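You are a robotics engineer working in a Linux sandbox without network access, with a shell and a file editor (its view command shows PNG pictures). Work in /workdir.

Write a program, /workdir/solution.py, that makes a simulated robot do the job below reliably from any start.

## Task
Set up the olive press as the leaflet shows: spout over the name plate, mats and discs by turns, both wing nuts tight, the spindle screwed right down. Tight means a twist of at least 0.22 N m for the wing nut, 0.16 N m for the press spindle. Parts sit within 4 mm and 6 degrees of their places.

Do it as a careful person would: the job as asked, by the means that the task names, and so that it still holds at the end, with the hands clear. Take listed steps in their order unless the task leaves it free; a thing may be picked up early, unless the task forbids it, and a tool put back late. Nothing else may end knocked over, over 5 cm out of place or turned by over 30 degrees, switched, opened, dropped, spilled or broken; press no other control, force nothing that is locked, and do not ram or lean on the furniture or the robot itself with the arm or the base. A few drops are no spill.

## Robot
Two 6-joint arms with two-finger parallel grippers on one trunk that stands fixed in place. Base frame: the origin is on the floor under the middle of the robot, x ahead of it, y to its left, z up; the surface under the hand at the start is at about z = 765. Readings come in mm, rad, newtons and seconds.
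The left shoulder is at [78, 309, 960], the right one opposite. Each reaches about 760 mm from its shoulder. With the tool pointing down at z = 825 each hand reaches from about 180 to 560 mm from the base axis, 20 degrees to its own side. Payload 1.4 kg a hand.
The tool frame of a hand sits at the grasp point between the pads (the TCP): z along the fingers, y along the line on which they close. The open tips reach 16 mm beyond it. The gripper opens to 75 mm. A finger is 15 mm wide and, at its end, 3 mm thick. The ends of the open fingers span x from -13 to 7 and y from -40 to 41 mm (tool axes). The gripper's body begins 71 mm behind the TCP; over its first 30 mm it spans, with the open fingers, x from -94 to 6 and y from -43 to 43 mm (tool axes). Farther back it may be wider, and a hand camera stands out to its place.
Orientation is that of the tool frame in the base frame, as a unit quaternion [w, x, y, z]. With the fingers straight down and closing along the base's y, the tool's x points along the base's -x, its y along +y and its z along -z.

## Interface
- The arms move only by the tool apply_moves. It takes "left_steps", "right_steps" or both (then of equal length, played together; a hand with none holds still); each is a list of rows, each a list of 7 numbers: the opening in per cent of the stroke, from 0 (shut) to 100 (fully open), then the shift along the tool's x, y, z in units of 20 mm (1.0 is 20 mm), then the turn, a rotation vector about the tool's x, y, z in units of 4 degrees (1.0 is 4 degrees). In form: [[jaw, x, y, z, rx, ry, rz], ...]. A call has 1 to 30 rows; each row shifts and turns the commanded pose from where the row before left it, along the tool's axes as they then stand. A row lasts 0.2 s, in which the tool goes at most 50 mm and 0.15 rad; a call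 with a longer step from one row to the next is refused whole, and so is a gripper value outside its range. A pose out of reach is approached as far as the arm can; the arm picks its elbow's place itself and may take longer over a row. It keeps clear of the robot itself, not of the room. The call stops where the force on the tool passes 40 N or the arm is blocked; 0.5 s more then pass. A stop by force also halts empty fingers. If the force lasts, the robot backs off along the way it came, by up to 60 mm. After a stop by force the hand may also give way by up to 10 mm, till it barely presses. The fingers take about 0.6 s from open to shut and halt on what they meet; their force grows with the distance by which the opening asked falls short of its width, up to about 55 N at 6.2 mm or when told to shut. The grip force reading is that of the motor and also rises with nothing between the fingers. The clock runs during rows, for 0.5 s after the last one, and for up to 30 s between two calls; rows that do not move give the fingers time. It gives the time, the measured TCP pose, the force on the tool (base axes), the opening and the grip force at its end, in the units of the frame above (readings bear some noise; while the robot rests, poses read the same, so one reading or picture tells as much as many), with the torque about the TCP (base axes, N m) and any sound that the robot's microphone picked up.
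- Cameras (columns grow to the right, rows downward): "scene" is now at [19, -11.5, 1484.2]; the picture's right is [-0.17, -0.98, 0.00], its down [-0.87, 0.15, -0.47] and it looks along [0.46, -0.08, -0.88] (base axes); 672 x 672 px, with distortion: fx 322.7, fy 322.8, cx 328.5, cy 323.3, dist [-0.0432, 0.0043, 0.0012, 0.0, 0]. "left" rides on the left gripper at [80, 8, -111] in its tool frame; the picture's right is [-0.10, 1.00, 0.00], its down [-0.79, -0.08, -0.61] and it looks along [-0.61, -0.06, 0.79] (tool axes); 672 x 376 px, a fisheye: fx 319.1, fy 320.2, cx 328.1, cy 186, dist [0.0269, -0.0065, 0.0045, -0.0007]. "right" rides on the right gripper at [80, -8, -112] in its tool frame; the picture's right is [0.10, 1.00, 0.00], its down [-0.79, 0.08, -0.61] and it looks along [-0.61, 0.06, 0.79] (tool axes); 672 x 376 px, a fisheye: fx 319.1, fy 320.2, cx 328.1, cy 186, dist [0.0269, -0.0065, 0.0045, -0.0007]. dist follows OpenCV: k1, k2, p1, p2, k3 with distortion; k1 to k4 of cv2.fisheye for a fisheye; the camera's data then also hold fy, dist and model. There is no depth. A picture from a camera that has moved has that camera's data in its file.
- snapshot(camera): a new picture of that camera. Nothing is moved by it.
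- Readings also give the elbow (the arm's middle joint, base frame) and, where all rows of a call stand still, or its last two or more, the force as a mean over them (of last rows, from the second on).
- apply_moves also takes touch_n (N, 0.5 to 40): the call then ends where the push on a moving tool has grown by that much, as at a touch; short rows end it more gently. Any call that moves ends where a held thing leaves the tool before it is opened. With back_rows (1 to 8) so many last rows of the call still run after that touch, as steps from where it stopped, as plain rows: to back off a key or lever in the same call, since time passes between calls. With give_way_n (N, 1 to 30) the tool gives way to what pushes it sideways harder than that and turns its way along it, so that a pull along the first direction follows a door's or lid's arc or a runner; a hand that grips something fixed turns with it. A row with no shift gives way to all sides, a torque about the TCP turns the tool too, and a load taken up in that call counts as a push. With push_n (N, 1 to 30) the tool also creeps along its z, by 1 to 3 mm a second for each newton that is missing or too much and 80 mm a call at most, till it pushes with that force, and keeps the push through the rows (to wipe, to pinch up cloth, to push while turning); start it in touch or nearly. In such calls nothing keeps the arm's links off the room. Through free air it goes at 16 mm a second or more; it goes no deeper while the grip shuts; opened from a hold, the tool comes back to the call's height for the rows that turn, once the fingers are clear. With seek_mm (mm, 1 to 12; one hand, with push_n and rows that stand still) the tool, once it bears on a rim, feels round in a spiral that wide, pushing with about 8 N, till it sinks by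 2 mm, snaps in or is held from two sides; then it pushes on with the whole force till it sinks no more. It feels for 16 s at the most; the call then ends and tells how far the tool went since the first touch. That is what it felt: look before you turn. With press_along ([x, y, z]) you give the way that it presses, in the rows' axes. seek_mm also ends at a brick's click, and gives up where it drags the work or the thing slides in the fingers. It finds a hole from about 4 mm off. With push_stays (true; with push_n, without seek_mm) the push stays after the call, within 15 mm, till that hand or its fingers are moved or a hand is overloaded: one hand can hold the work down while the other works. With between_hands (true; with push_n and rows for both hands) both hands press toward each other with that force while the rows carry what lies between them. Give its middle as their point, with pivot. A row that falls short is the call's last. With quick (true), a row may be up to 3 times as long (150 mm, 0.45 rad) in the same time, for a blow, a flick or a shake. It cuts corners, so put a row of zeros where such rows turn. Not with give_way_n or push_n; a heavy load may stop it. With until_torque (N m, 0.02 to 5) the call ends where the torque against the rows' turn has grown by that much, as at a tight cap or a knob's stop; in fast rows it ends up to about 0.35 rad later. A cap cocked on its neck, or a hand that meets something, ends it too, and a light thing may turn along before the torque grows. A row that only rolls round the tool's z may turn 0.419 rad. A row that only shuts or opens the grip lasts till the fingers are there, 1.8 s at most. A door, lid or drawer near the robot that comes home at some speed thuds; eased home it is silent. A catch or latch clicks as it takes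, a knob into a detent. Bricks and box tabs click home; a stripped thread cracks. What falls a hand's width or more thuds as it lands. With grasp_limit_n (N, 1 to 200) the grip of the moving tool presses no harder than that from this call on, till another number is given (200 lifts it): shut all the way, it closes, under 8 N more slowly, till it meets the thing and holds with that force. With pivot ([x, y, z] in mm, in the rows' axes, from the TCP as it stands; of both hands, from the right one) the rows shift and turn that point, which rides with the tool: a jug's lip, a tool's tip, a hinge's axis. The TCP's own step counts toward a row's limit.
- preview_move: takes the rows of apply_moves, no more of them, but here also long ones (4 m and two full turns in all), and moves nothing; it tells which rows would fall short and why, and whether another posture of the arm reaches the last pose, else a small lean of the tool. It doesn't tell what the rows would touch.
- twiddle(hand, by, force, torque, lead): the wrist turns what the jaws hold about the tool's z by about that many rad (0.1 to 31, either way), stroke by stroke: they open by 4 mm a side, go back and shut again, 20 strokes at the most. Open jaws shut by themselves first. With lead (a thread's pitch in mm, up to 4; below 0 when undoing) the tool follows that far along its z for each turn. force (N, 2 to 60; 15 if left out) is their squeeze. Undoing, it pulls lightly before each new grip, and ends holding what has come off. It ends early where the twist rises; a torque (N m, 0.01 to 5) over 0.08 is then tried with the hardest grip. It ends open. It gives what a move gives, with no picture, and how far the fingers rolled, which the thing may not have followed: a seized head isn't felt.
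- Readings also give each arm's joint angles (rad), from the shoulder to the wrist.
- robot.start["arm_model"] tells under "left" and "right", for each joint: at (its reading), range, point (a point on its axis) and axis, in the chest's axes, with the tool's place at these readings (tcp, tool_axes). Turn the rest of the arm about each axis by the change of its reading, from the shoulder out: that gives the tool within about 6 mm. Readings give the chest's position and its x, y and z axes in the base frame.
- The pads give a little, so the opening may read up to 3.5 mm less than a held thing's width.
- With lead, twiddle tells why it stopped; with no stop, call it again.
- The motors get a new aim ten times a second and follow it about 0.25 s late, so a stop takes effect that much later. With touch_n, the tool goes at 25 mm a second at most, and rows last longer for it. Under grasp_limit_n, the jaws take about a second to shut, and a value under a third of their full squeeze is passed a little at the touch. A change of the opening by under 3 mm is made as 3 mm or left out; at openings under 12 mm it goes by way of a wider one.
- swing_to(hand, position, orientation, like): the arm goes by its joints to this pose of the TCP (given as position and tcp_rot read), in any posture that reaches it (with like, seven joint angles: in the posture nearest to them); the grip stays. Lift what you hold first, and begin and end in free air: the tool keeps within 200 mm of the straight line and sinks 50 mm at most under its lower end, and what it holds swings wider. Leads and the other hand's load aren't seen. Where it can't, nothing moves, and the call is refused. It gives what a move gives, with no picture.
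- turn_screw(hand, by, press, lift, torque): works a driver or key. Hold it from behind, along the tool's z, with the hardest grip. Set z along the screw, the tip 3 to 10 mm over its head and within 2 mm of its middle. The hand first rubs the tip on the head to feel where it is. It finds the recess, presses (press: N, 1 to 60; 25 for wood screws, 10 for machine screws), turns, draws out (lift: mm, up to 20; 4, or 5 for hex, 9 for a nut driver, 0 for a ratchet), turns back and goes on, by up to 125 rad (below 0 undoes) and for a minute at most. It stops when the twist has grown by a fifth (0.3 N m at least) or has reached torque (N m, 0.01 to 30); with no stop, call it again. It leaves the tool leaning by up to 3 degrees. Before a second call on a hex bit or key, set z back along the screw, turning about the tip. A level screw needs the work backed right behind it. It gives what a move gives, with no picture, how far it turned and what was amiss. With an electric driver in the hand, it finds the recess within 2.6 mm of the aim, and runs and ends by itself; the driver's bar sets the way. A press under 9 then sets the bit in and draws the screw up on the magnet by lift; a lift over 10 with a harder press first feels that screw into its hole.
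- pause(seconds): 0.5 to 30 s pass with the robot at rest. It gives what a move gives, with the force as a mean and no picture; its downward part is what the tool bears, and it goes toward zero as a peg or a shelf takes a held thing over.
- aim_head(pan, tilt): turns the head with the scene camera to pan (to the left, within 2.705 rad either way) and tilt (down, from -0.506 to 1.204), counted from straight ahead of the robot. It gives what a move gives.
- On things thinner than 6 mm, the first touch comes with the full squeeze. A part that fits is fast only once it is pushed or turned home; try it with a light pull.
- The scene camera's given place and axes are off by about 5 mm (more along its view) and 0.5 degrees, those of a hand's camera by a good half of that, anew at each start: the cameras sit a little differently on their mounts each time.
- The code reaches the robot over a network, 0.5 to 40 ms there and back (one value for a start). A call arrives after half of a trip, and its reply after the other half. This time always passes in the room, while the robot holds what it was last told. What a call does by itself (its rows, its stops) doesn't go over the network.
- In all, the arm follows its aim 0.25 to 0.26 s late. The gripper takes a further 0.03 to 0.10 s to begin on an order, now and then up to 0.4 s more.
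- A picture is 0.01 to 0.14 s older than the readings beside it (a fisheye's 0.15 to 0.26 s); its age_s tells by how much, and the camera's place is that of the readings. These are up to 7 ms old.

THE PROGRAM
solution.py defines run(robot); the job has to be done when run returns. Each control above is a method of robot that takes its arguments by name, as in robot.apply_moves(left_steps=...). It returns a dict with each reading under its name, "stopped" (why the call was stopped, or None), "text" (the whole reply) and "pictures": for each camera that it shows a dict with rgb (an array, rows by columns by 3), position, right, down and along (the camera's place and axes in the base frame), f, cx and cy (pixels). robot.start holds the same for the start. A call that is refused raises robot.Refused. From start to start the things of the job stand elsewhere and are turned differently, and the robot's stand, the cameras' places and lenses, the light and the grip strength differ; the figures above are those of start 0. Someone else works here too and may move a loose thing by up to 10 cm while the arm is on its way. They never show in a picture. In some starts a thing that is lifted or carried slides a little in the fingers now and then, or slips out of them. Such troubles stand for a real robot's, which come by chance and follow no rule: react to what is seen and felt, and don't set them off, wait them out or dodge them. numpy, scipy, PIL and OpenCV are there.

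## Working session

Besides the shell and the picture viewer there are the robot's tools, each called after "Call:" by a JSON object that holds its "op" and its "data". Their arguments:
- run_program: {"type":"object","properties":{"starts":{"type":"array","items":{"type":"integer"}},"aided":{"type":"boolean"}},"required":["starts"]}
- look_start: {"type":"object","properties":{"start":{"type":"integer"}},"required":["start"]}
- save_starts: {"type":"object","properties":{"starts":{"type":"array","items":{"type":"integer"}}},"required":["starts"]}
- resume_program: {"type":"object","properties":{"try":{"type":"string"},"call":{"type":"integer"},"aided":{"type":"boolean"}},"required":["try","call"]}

Start 0 reads:
clock: 0.0
left_position: [278.2, 438.9, 996.1]
left_tcp_rot: [-0.001, -0.002, 1.0, 0.009]
left_wrist_force: [0.5, 0.4, 0.0]
left_ft_torque: [0.04, 0.01, -0.02]
left_opening: 75.0
left_gripper_force: 0.0
left_joint angles: [-0.478, 0.087, 0.0, 1.67, 1.377, 1.587, -0.475]
left_elbow: [98.1, 320.0, 1222.9]
right_position: [297.5, -150.3, 997.3]
right_tcp_rot: [0.0, 0.0, 1.0, 0.004]
right_wrist_force: [-0.3, 0.1, 0.3]
right_ft_torque: [0.01, 0.02, 0.02]
right_opening: 75.0
right_gripper_force: 0.0
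right_joint angles: [0.485, 0.178, 0.0, 1.562, 1.398, 1.566, 0.485]
right_elbow: [119.3, -269.0, 1219.9]
chest position: [-0.1, 0.1, 960.0]
chest axes: [[1.0, -0.0004, 0.0], [0.0004, 1.0, 0.0], [0.0, 0.0, 1.0]]
head pan, tilt: [-0.175, 1.08]
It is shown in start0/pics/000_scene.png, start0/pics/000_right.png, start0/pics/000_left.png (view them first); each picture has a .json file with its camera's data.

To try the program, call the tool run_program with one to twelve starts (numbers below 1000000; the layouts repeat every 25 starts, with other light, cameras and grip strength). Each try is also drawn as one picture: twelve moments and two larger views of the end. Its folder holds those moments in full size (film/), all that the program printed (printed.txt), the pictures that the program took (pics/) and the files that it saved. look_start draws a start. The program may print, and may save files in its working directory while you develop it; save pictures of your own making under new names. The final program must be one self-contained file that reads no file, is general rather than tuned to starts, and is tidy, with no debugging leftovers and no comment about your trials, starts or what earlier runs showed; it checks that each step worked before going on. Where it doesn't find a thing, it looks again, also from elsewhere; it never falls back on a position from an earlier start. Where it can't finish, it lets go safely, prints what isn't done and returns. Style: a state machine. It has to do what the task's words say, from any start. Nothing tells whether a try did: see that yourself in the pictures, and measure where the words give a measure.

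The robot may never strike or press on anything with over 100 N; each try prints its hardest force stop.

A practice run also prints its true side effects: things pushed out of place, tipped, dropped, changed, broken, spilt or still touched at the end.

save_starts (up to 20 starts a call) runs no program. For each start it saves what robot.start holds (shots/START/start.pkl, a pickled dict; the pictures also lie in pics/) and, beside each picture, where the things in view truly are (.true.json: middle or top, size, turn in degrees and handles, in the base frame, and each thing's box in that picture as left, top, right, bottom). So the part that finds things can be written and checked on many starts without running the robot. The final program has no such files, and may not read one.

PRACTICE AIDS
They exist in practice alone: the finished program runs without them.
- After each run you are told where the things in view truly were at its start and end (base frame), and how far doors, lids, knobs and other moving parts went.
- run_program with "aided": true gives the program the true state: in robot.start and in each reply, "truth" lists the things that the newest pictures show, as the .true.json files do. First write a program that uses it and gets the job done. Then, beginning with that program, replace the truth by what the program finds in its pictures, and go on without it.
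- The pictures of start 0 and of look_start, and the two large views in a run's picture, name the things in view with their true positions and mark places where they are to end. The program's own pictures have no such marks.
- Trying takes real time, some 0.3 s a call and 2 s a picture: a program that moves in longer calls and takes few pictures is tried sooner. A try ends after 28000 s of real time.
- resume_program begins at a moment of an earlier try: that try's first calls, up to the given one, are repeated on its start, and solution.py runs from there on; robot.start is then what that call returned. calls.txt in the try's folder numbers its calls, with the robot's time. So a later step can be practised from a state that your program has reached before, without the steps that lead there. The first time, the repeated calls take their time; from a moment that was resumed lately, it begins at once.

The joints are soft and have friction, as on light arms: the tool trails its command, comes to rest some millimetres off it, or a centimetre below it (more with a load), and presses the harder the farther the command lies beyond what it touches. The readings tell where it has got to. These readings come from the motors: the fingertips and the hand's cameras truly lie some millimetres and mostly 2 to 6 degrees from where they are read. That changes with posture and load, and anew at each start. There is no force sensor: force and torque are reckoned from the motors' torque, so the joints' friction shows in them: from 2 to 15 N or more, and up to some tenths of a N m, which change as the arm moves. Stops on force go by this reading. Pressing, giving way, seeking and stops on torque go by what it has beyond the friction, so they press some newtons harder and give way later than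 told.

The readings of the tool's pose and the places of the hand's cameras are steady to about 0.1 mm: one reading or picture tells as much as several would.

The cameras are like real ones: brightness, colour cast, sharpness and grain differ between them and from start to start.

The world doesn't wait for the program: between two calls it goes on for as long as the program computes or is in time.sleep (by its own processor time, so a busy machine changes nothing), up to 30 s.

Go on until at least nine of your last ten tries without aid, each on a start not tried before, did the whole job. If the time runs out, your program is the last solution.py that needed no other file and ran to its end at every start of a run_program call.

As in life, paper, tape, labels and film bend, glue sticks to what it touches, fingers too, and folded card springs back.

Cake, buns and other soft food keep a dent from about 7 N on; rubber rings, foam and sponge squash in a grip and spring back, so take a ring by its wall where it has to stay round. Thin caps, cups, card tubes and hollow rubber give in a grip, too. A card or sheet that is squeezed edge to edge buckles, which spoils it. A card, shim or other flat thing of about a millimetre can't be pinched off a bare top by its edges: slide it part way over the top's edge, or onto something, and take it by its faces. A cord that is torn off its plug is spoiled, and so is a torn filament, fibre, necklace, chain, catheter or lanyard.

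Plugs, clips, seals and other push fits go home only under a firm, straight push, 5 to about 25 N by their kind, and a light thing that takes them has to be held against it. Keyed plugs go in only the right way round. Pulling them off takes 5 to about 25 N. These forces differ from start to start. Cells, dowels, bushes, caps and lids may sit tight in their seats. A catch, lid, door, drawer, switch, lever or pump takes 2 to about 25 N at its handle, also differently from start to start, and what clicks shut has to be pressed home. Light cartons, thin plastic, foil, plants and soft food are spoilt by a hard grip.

```bash
cd /workdir; ls -laR . | head -50; cat start0/pics/*.json; nproc; python3 -V
```

```text
.:
total 16
drwxr-xr-x  4 agent agent 4096 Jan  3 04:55 .
drwxr-xr-x 22 root  root  4096 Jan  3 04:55 ..
drwxr-xr-x  2 agent agent 4096 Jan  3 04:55 pics
drwxr-xr-x  3 agent agent 4096 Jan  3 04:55 start0

./pics:
total 8
drwxr-xr-x 2 agent agent 4096 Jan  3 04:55 .
drwxr-xr-x 4 agent agent 4096 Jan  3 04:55 ..

./start0:
total 12
drwxr-xr-x 3 agent agent 4096 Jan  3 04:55 .
drwxr-xr-x 4 agent agent 4096 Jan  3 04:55 ..
drwxr-xr-x 2 agent agent 4096 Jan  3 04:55 pics

./start0/pics:
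total 1592
drwxr-xr-x 2 agent agent   4096 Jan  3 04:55 .
drwxr-xr-x 3 agent agent   4096 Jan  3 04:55 ..
-rw-r--r-- 1 agent agent    274 Jan  1  1970 000_left.json
-rw-r--r-- 1 agent agent 433683 Jan  1  1970 000_left.png
-rw-r--r-- 1 agent agent    273 Jan  1  1970 000_right.json
-rw-r--r-- 1 agent agent 392324 Jan  1  1970 000_right.png
-rw-r--r-- 1 agent agent    269 Jan  1  1970 000_scene.json
-rw-r--r-- 1 agent agent 779569 Jan  1  1970 000_scene.png
{"position": [199.0, 445.6, 1107.8], "right": [0.0939, 0.9954, 0.0183], "down": [0.7875, -0.0855, 0.6104], "along": [0.6092, -0.0429, -0.7919], "f": 319.1, "cx": 328.1, "cy": 186.0, "fy": 320.2, "dist": [0.0269, -0.0065, 0.0045, -0.0007], "model": "fisheye", "age_s": 0.176}{"position": [216.3, -158.8, 1109.4], "right": [-0.0988, 0.9951, 0.007], "down": [0.7863, 0.0738, 0.6135], "along": [0.6099, 0.0661, -0.7897], "f": 319.1, "cx": 328.1, "cy": 186.0, "fy": 320.2, "dist": [0.0269, -0.0065, 0.0045, -0.0007], "model": "fisheye", "age_s": 0.203}{"position": [19.0, -11.5, 1484.2], "right": [-0.174, -0.9847, 0.0], "down": [-0.869, 0.1535, -0.4704], "along": [0.4632, -0.0818, -0.8825], "f": 322.7, "cx": 328.5, "cy": 323.3, "fy": 322.8, "dist": [-0.0432, 0.0043, 0.0012, 0.0, 0], "model": "radial", "age_s": 0.104}2
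Python 3.13.15
```

View /workdir/start0/pics/000_scene.png

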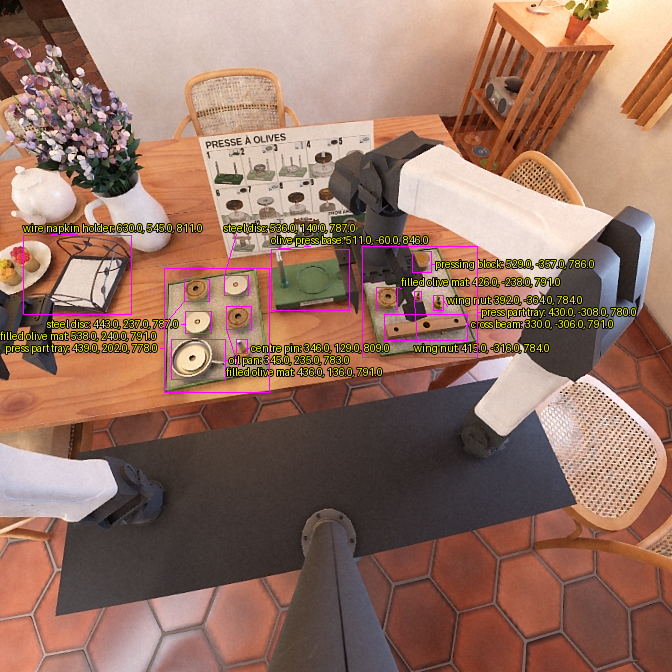

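View /workdir/start0/pics/000_right.png

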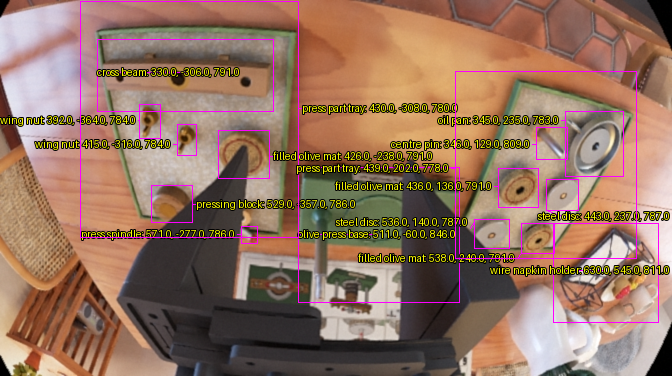

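View /workdir/start0/pics/000_left.png

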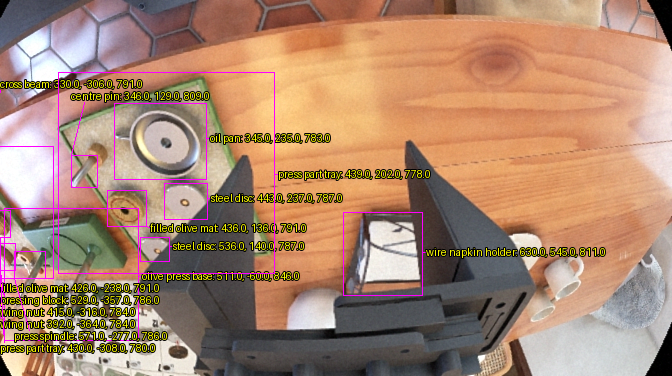

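Call:
{"op": "save_starts", "data": {"starts": [0,1,2,3,4,5,6,7,8,9,10,11,12,13,14,15,16,17,18,19]}}

```text
shots/0: start.pkl, pics/000_scene.true.json, pics/000_right.true.json, pics/000_left.true.json
shots/1: start.pkl, pics/000_scene.true.json, pics/000_right.true.json, pics/000_left.true.json
shots/2: start.pkl, pics/000_scene.true.json, pics/000_right.true.json, pics/000_left.true.json
shots/3: start.pkl, pics/000_scene.true.json, pics/000_right.true.json, pics/000_left.true.json
shots/4: start.pkl, pics/000_scene.true.json, pics/000_right.true.json, pics/000_left.true.json
shots/5: start.pkl, pics/000_scene.true.json, pics/000_right.true.json, pics/000_left.true.json
shots/6: start.pkl, pics/000_scene.true.json, pics/000_right.true.json, pics/000_left.true.json
shots/7: start.pkl, pics/000_scene.true.json, pics/000_right.true.json, pics/000_left.true.json
shots/8: start.pkl, pics/000_scene.true.json, pics/000_right.true.json, pics/000_left.true.json
shots/9: start.pkl, pics/000_scene.true.json, pics/000_right.true.json, pics/000_left.true.json
shots/10: start.pkl, pics/000_scene.true.json, pics/000_right.true.json, pics/000_left.true.json
shots/11: start.pkl, pics/000_scene.true.json, pics/000_right.true.json, pics/000_left.true.json
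shots/12: start.pkl, pics/000_scene.true.json, pics/000_right.true.json, pics/000_left.true.json
shots/13: start.pkl, pics/000_scene.true.json, pics/000_right.true.json, pics/000_left.true.json
shots/14: start.pkl, pics/000_scene.true.json, pics/000_right.true.json, pics/000_left.true.json
shots/15: start.pkl, pics/000_scene.true.json, pics/000_right.true.json, pics/000_left.true.json
shots/16: start.pkl, pics/000_scene.true.json, pics/000_right.true.json, pics/000_left.true.json
shots/17: start.pkl, pics/000_scene.true.json, pics/000_right.true.json, pics/000_left.true.json
shots/18: start.pkl, pics/000_scene.true.json, pics/000_right.true.json, pics/000_left.true.json
shots/19: start.pkl, pics/000_scene.true.json, pics/000_right.true.json, pics/000_left.true.json
```

```bash
cd /workdir; ls -R shots/0; python3 -c "
import json,pickle
d=json.load(open('shots/0/pics/000_right.true.json'))
print(type(d))
for t in (d if isinstance(d,list) else d.items()): print(t)
s=pickle.load(open('shots/0/start.pkl','rb'))
for k,v in s.items():
    if k!='pictures': print(k,':',v)
print({k:(v if k!='rgb' else v.shape) for k,v in s['pictures']['left'].items()})
"; pip list 2>/dev/null
```

```text
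shots/0:
pics
start.pkl

shots/0/pics:
000_left.json
000_left.png
000_left.true.json
000_right.json
000_right.png
000_right.true.json
000_scene.json
000_scene.png
000_scene.true.json
<class 'dict'>
('time_s', 0.0)
('things', [{'name': 'olive press base', 'centre': [511.0, -60.0, 846.0], 'size': [210.0, 120.0, 162.0], 'yaw': -90.0, 'tilt': 0, 'foot_top_z': [765.0, 927.0], 'box': [298, 167, 459, 302]}, {'name': 'oil pan', 'centre': [345.0, 235.0, 783.0], 'size': [94.0, 124.0, 21.0], 'yaw': -18.0, 'tilt': 0, 'foot_top_z': [773.0, 794.0], 'box': [565, 111, 623, 176]}, {'name': 'centre pin', 'centre': [346.0, 129.0, 809.0], 'size': [12.0, 12.0, 72.0], 'yaw': -88.0, 'tilt': 0, 'foot_top_z': [773.0, 845.0], 'box': [536, 127, 567, 159]}, {'name': 'steel disc', 'centre': [536.0, 140.0, 787.0], 'size': [60.0, 57.0, 5.0], 'yaw': -88.0, 'tilt': 0, 'foot_top_z': [785.0, 790.0], 'box': [474, 219, 509, 248]}, {'name': 'filled olive mat', 'centre': [436.0, 136.0, 791.0], 'size': [60.0, 57.0, 13.0], 'yaw': -88.0, 'tilt': 0, 'foot_top_z': [785.0, 798.0], 'box': [498, 168, 538, 207]}, {'name': 'steel disc', 'centre': [443.0, 237.0, 787.0], 'size': [60.0, 57.0, 5.0], 'yaw': -88.0, 'tilt': 0, 'foot_top_z': [785.0, 790.0], 'box': [546, 179, 578, 210]}, {'name': 'filled olive mat', 'centre': [538.0, 240.0, 791.0], 'size': [60.0, 57.0, 13.0], 'yaw': -88.0, 'tilt': 0, 'foot_top_z': [785.0, 798.0], 'box': [521, 223, 554, 253]}, {'name': 'filled olive mat', 'centre': [426.0, -238.0, 791.0], 'size': [60.0, 57.0, 13.0], 'yaw': -91.0, 'tilt': 0, 'foot_top_z': [785.0, 798.0], 'box': [218, 130, 269, 178]}, {'name': 'cross beam', 'centre': [330.0, -306.0, 791.0], 'size': [194.0, 32.0, 20.0], 'yaw': -91.0, 'tilt': 0, 'foot_top_z': [781.0, 801.0], 'box': [97, 39, 273, 111]}, {'name': 'pressing block', 'centre':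 [529.0, -357.0, 786.0], 'size': [56.0, 56.0, 26.0], 'yaw': -91.0, 'tilt': 0, 'foot_top_z': [773.0, 799.0], 'box': [151, 185, 192, 222]}, {'name': 'wing nut', 'centre': [415.0, -316.0, 784.0], 'size': [41.0, 21.0, 22.0], 'yaw': -21.0, 'tilt': 0, 'foot_top_z': [773.0, 795.0], 'box': [177, 124, 196, 155]}, {'name': 'wing nut', 'centre': [392.0, -364.0, 784.0], 'size': [41.0, 21.0, 22.0], 'yaw': 168.0, 'tilt': 0, 'foot_top_z': [773.0, 795.0], 'box': [139, 104, 160, 138]}, {'name': 'press spindle', 'centre': [571.0, -277.0, 786.0], 'size': [91.0, 24.0, 61.0], 'yaw': -128.0, 'tilt': 92, 'foot_top_z': [767.0, 804.0], 'box': [241, 226, 257, 243]}, {'name': 'press part tray', 'centre': [430.0, -308.0, 780.0], 'size': [240.0, 300.0, 30.0], 'yaw': -91.0, 'tilt': 0, 'foot_top_z': [765.0, 795.0], 'box': [80, 1, 298, 237]}, {'name': 'press part tray', 'centre': [439.0, 202.0, 778.0], 'size': [240.0, 300.0, 26.0], 'yaw': -88.0, 'tilt': 0, 'foot_top_z': [765.0, 791.0], 'box': [455, 71, 636, 258]}, {'name': 'wire napkin holder', 'centre': [630.0, 545.0, 811.0], 'size': [186.0, 186.0, 92.0], 'yaw': 166.0, 'tilt': 0, 'foot_top_z': [765.0, 857.0], 'box': [553, 223, 658, 322]}])
stopped : None
text : clock: 0.0
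left_position: [278.2, 438.9, 996.1]
left_tcp_rot: [-0.001, -0.002, 1.0, 0.009]
left_wrist_force: [0.5, 0.4, 0.0]
left_ft_torque: [0.04, 0.01, -0.02]
left_opening: 75.0
left_gripper_force: 0.0
left_joint angles: [-0.478, 0.087, 0.0, 1.67, 1.377, 1.587, -0.475]
left_elbow: [98.1, 320.0, 1222.9]
right_position: [297.5, -150.3, 997.3]
right_tcp_rot: [0.0, 0.0, 1.0, 0.004]
right_wrist_force: [-0.3, 0.1, 0.3]
right_ft_torque: [0.01, 0.02, 0.02]
right_opening: 75.0
right_gripper_force: 0.0
right_joint angles: [0.485, 0.178, 0.0, 1.562, 1.398, 1.566, 0.485]
right_elbow: [119.3, -269.0, 1219.9]
chest position: [-0.1, 0.1, 960.0]
chest axes: [[1.0, -0.0004, 0.0], [0.0004, 1.0, 0.0], [0.0, 0.0, 1.0]]
head pan, tilt: [-0.175, 1.08]
clock : 0.0
left_position : [278.2, 438.9, 996.1]
left_tcp_rot : [-0.001, -0.002, 1.0, 0.009]
left_wrist_force : [0.5, 0.4, 0.0]
left_ft_torque : [0.04, 0.01, -0.02]
left_opening : 75.0
left_gripper_force : 0.0
left_joint angles : [-0.478, 0.087, 0.0, 1.67, 1.377, 1.587, -0.475]
left_elbow : [98.1, 320.0, 1222.9]
right_position : [297.5, -150.3, 997.3]
right_tcp_rot : [0.0, 0.0, 1.0, 0.004]
right_wrist_force : [-0.3, 0.1, 0.3]
right_ft_torque : [0.01, 0.02, 0.02]
right_opening : 75.0
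right_gripper_force : 0.0
right_joint angles : [0.485, 0.178, 0.0, 1.562, 1.398, 1.566, 0.485]
right_elbow : [119.3, -269.0, 1219.9]
chest position : [-0.1, 0.1, 960.0]
chest axes : [[1.0, -0.0004, 0.0], [0.0004, 1.0, 0.0], [0.0, 0.0, 1.0]]
head pan, tilt : [-0.175, 1.08]
arm_model : {'left': {'at': [-0.47874, 0.08762, 0.0, 1.66976, 1.37689, 1.5872, -0.47543], 'range': [[-2.58309, 3.01942], [-1.53589, 2.05949], [0.0, 0.0], [0.03491, 3.05433], [-1.53589, 1.53589], [0.03491, 3.10669], [-2.05949, 2.05949]], 'point': [[60.0, 300.0, -40.9], [77.8, 309.2, 0.0], [77.8, 309.2, 0.0], [98.3, 319.8, 263.0], [321.8, 435.9, 276.5], [357.4, 454.3, 202.8], [322.3, 436.8, 167.2]], 'axis': [[0.0, 0.0, -1.0], [-0.4607, 0.8876, 0.0], [0.0, 0.0, 0.0], [-0.4607, 0.8876, 0.0], [-0.4607, 0.8876, 0.0], [0.8875, 0.4607, 0.0072], [0.0012, -0.0179, 0.9998]], 'slides': [False, False, False, False, False, False, False], 'tcp': [278.1, 439.0, 36.3], 'tool_axes': [[-1.0, -0.0034, 0.0011], [-0.0034, 0.9998, 0.0179], [-0.0012, 0.0179, -0.9998]]}, 'right': {'at': [0.4859, 0.17767, 0.0, 1.56224, 1.39836, 1.56504, 0.48485], 'range': [[-2.58309, 3.01942], [-1.53589, 2.05949], [0.0, 0.0], [0.03491, 3.05433], [-1.53589, 1.53589], [0.03491, 3.10669], [-2.05949, 2.05949]], 'point': [[60.0, -300.0, -40.9], [77.7, -290.6, 0.0], [77.7, -290.6, 0.0], [118.9, -268.8, 259.8], [341.4, -151.4, 277.7], [376.6, -132.8, 203.9], [341.7, -151.0, 168.4]], 'axis': [[0.0, 0.0, 1.0], [-0.467, 0.8843, 0.0], [0.0, 0.0, 0.0], [-0.467, 0.8843, 0.0], [-0.467, 0.8843, 0.0], [-0.8843, -0.467, -0.0032], [0.0001, 0.0066, -1.0]], 'slides': [False, False, False, False, False, False, False], 'tcp': [297.7, -150.2, 37.4], 'tool_axes': [[-1.0, -0.001, -0.0001], [-0.001, 1.0, 0.0066], [0.0001, 0.0066, -1.0]]}}
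{'position': array([ 199. ,  445.6, 1107.8]), 'right': array([0.0939, 0.9954, 0.0183]), 'down': array([ 0.7875, -0.0855,  0.6104]), 'along': array([ 0.6092, -0.0429, -0.7919]), 'f': 319.1, 'cx': 328.1, 'cy': 186.0, 'fy': 320.2, 'dist': array([ 0.0269, -0.0065,  0.0045, -0.0007]), 'model': 'fisheye', 'age_s': 0.176, 'rgb': (376, 672, 3)}
```

Call:
{"op": "save_starts", "data": {"starts": [20,21,22,23,24]}}

```text
shots/20: start.pkl, pics/000_scene.true.json, pics/000_right.true.json, pics/000_left.true.json
shots/21: start.pkl, pics/000_scene.true.json, pics/000_right.true.json, pics/000_left.true.json
shots/22: start.pkl, pics/000_scene.true.json, pics/000_right.true.json, pics/000_left.true.json
shots/23: start.pkl, pics/000_scene.true.json, pics/000_right.true.json, pics/000_left.true.json
shots/24: start.pkl, pics/000_scene.true.json, pics/000_right.true.json, pics/000_left.true.json
```

```bash
cd /workdir; mkdir -p tools tmp; cat > tools/truths.py <<'E'
import json,pickle,sys
def things(s):
    out={}
    for c in ('scene','left','right'):
        d=json.load(open(f'/workdir/shots/{s}/pics/000_{c}.true.json'))
        for t in d['things']:
            out[(t['name'],tuple(t['centre']))]=t
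    return sorted(out.values(),key=lambda t:t['name'])
if __name__=='__main__':
    for s in map(int,sys.argv[1:]):
        st=pickle.load(open(f'/workdir/shots/{s}/start.pkl','rb'))
        print('---',s,st['left_position'],st['right_position'],st['head pan, tilt'],st['chest position'],st['chest axes'][0])
        for t in things(s): print('  ',t['name'],[int(x) for x in t['centre']],[int(x) for x in t['size']],t['yaw'],t['tilt'],t['foot_top_z'], {k:v for k,v in t.items() if k not in('name','centre','size','yaw','tilt','foot_top_z','box')} or '')
E
python3 tools/truths.py 1 2 3 4 5 6
python3 -c "
from PIL import Image
for k in range(3):
    W=Image.new('RGB',(672*3,420*3))
    for i in range(9):
        s=k*9+i
        if s>24: break
        W.paste(Image.open(f'shots/{s}/pics/000_scene.png').crop((0,60,672,480)),((i%3)*672,(i//3)*420))
    W.save(f'tmp/sc{k}.png')
"
```

```text
--- 1 [258.8, 88.0, 997.6] [301.2, -140.5, 1001.1] [-0.072, 1.014] [0.1, 0.1, 960.0] [1.0, -0.0004, 0.0]
   centre pin [330, 126, 809] [12, 12, 72] -90.0 0 [773.0, 845.0] 
   cross beam [330, -306, 791] [194, 32, 20] -91.0 0 [781.0, 801.0] 
   filled olive mat [420, 130, 791] [60, 57, 13] -90.0 0 [785.0, 798.0] 
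   filled olive mat [526, 229, 791] [60, 57, 13] -90.0 0 [785.0, 798.0] 
   filled olive mat [426, -238, 791] [60, 57, 13] -91.0 0 [785.0, 798.0] 
   oil pan [333, 232, 783] [94, 124, 21] -20.0 0 [773.0, 794.0] 
   olive press base [511, -60, 846] [210, 120, 162] -90.0 0 [765.0, 927.0] 
   press part tray [426, 195, 778] [240, 300, 26] -90.0 0 [765.0, 791.0] 
   press part tray [430, -308, 780] [240, 300, 30] -91.0 0 [765.0, 795.0] 
   press spindle [531, -250, 803] [91, 24, 61] -81.0 0 [773.0, 834.0] 
   pressing block [640, -352, 778] [56, 56, 26] -125.0 0 [765.0, 791.0] 
   steel disc [520, 129, 787] [60, 57, 5] -90.0 0 [785.0, 790.0] 
   steel disc [431, 230, 787] [60, 57, 5] -90.0 0 [785.0, 790.0] 
   wing nut [465, -325, 784] [41, 21, 22] -70.0 0 [773.0, 795.0] 
   wing nut [383, -398, 784] [41, 21, 22] -127.0 0 [773.0, 795.0] 
--- 2 [276.5, 443.2, 1018.0] [295.5, -156.4, 998.1] [-0.061, 1.019] [0.3, 0.1, 960.1] [1.0, -0.0004, 0.0]
   centre pin [343, 131, 809] [12, 12, 72] -89.0 0 [773.0, 845.0] 
   cross beam [313, -327, 791] [194, 32, 20] 77.0 0 [781.0, 801.0] 
   filled olive mat [433, 137, 791] [60, 57, 13] -89.0 0 [785.0, 798.0] 
   filled olive mat [537, 238, 791] [60, 57, 13] -89.0 0 [785.0, 798.0] 
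   filled olive mat [426, -238, 791] [60, 57, 13] -91.0 0 [785.0, 798.0] 
   oil pan [344, 237, 783] [94, 124, 21] -19.0 0 [773.0, 794.0] 
   olive press base [511, -60, 846] [210, 120, 162] -90.0 0 [765.0, 927.0] 
   press part tray [430, -308, 780] [240, 300, 30] -91.0 0 [765.0, 795.0] 
   press part tray [438, 202, 778] [240, 300, 26] -89.0 0 [765.0, 791.0] 
   press spindle [531, -250, 803] [91, 24, 61] -81.0 0 [773.0, 834.0] 
   pressing block [616, -320, 778] [56, 56, 26] -175.0 0 [765.0, 791.0] 
   steel disc [533, 138, 787] [60, 57, 5] -89.0 0 [785.0, 790.0] 
   steel disc [442, 237, 787] [60, 57, 5] -89.0 0 [785.0, 790.0] 
   wing nut [389, -307, 784] [41, 21, 22] 91.0 0 [773.0, 795.0] 
   wing nut [485, -406, 784] [41, 21, 22] 167.0 0 [773.0, 795.0] 
   wire napkin holder [630, 545, 811] [186, 186, 92] 166.0 0 [765.0, 857.0] 
--- 3 [267.2, 61.8, 998.1] [241.9, -488.6, 997.0] [-0.161, 1.077] [-0.1, 0.1, 959.9] [1.0, -0.0004, 0.0]
   centre pin [345, 124, 809] [12, 12, 72] -91.0 0 [773.0, 845.0] 
   cross beam [251, -340, 781] [194, 32, 20] -92.0 90 [765.0, 797.0] 
   filled olive mat [435, 127, 791] [60, 57, 13] -91.0 0 [785.0, 798.0] 
   filled olive mat [542, 225, 791] [60, 57, 13] -91.0 0 [785.0, 798.0] 
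   filled olive mat [426, -238, 791] [60, 57, 13] -91.0 0 [785.0, 798.0] 
   oil pan [349, 230, 783] [94, 124, 21] -21.0 0 [773.0, 794.0] 
   olive press base [511, -60, 846] [210, 120, 162] -90.0 0 [765.0, 927.0] 
   press part tray [441, 192, 778] [240, 300, 26] -91.0 0 [765.0, 791.0] 
   press part tray [430, -308, 780] [240, 300, 30] -91.0 0 [765.0, 795.0] 
   press spindle [531, -250, 803] [91, 24, 61] -81.0 0 [773.0, 834.0] 
   pressing block [529, -357, 786] [56, 56, 26] -91.0 0 [773.0, 799.0] 
   steel disc [535, 125, 787] [60, 57, 5] -91.0 0 [785.0, 790.0] 
   steel disc [447, 227, 787] [60, 57, 5] -91.0 0 [785.0, 790.0] 
   wing nut [392, -327, 784] [41, 21, 22] 99.0 0 [773.0, 795.0] 
   wing nut [406, -395, 784] [41, 21, 22] -112.0 0 [773.0, 795.0] 
--- 4 [265.4, 55.4, 999.1] [306.9, -138.6, 999.9] [-0.08, 1.009] [0.0, -0.1, 960.0] [1.0, -0.0004, 0.0]
   centre pin [345, 118, 809] [12, 12, 72] -90.0 0 [773.0, 845.0] 
   cross beam [330, -306, 791] [194, 32, 20] -91.0 0 [781.0, 801.0] 
   filled olive mat [435, 124, 791] [60, 57, 13] -90.0 0 [785.0, 798.0] 
   filled olive mat [540, 224, 791] [60, 57, 13] -90.0 0 [785.0, 798.0] 
   filled olive mat [426, -238, 791] [60, 57, 13] -91.0 0 [785.0, 798.0] 
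   oil pan [347, 224, 783] [94, 124, 21] -20.0 0 [773.0, 794.0] 
   olive press base [511, -60, 846] [210, 120, 162] -90.0 0 [765.0, 927.0] 
   press part tray [430, -308, 780] [240, 300, 30] -91.0 0 [765.0, 795.0] 
   press part tray [440, 189, 778] [240, 300, 26] -90.0 0 [765.0, 791.0] 
   press spindle [564, -261, 785] [91, 24, 61] -5.0 90 [773.0, 797.0] 
   pressing block [529, -357, 786] [56, 56, 26] -91.0 0 [773.0, 799.0] 
   steel disc [535, 124, 787] [60, 57, 5] -90.0 0 [785.0, 790.0] 
   steel disc [445, 224, 787] [60, 57, 5] -90.0 0 [785.0, 790.0] 
   wing nut [445, -375, 784] [41, 21, 22] 144.0 0 [773.0, 795.0] 
   wing nut [395, -408, 785] [41, 21, 22] 77.0 6 [772.0, 798.0] 
--- 5 [314.2, 115.7, 998.0] [258.0, -466.4, 995.7] [-0.117, 1.124] [-0.1, -0.0, 960.0] [1.0, -0.0004, 0.0]
   centre pin [380, 171, 809] [12, 12, 72] -90.0 0 [773.0, 845.0] 
   cross beam [375, -367, 788] [194, 32, 20] 92.0 2 [774.0, 803.0] 
   filled olive mat [470, 176, 791] [60, 57, 13] -90.0 0 [785.0, 798.0] 
   filled olive mat [575, 276, 791] [60, 57, 13] -90.0 0 [785.0, 798.0] 
   filled olive mat [476, -188, 791] [60, 57, 13] -91.0 0 [785.0, 798.0] 
   oil pan [381, 277, 783] [94, 124, 21] -20.0 0 [773.0, 794.0] 
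   olive press base [545, -6, 846] [210, 120, 162] -90.0 0 [765.0, 927.0] 
   press part tray [475, 241, 778] [240, 300, 26] -90.0 0 [765.0, 791.0] 
   press part tray [480, -258, 780] [240, 300, 30] -91.0 0 [765.0, 795.0] 
   press spindle [581, -200, 803] [91, 24, 61] -81.0 0 [773.0, 834.0] 
   pressing block [579, -307, 786] [56, 56, 26] -91.0 0 [773.0, 799.0] 
   steel disc [570, 176, 787] [60, 57, 5] -90.0 0 [785.0, 790.0] 
   steel disc [480, 276, 787] [60, 57, 5] -90.0 0 [785.0, 790.0] 
   wing nut [465, -266, 784] [41, 21, 22] -21.0 0 [773.0, 795.0] 
   wing nut [485, -343, 784] [41, 21, 22] 92.0 0 [773.0, 795.0] 
--- 6 [309.2, 124.7, 998.0] [330.8, -215.8, 997.6] [-0.145, 1.033] [-0.1, -0.0, 959.9] [1.0, -0.0004, 0.0]
   centre pin [330, 122, 809] [12, 12, 72] -90.0 0 [773.0, 845.0] 
   cross beam [330, -306, 791] [194, 32, 20] -91.0 0 [781.0, 801.0] 
   filled olive mat [420, 127, 791] [60, 57, 13] -90.0 0 [785.0, 798.0] 
   filled olive mat [525, 228, 791] [60, 57, 13] -90.0 0 [785.0, 798.0] 
   filled olive mat [426, -238, 791] [60, 57, 13] -91.0 0 [785.0, 798.0] 
   oil pan [332, 228, 783] [94, 124, 21] -20.0 0 [773.0, 794.0] 
   olive press base [511, -60, 846] [210, 120, 162] -90.0 0 [765.0, 927.0] 
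   olive press leaflet [721, -65, 898] [420, 193, 265] -91.0 0 [765.0, 1030.0] 
   press part tray [430, -308, 780] [240, 300, 30] -91.0 0 [765.0, 795.0] 
   press part tray [425, 192, 778] [240, 300, 26] -90.0 0 [765.0, 791.0] 
   press spindle [577, -231, 786] [91, 24, 61] -59.0 92 [767.0, 805.0] 
   pressing block [632, -361, 778] [56, 56, 26] -59.0 0 [765.0, 791.0] 
   steel disc [520, 128, 787] [60, 57, 5] -90.0 0 [785.0, 790.0] 
   steel disc [430, 227, 787] [60, 57, 5] -90.0 0 [785.0, 790.0] 
   wing nut [443, -323, 784] [41, 21, 22] 30.0 0 [773.0, 795.0] 
   wing nut [422, -412, 784] [41, 21, 22] 166.0 0 [773.0, 795.0] 
```

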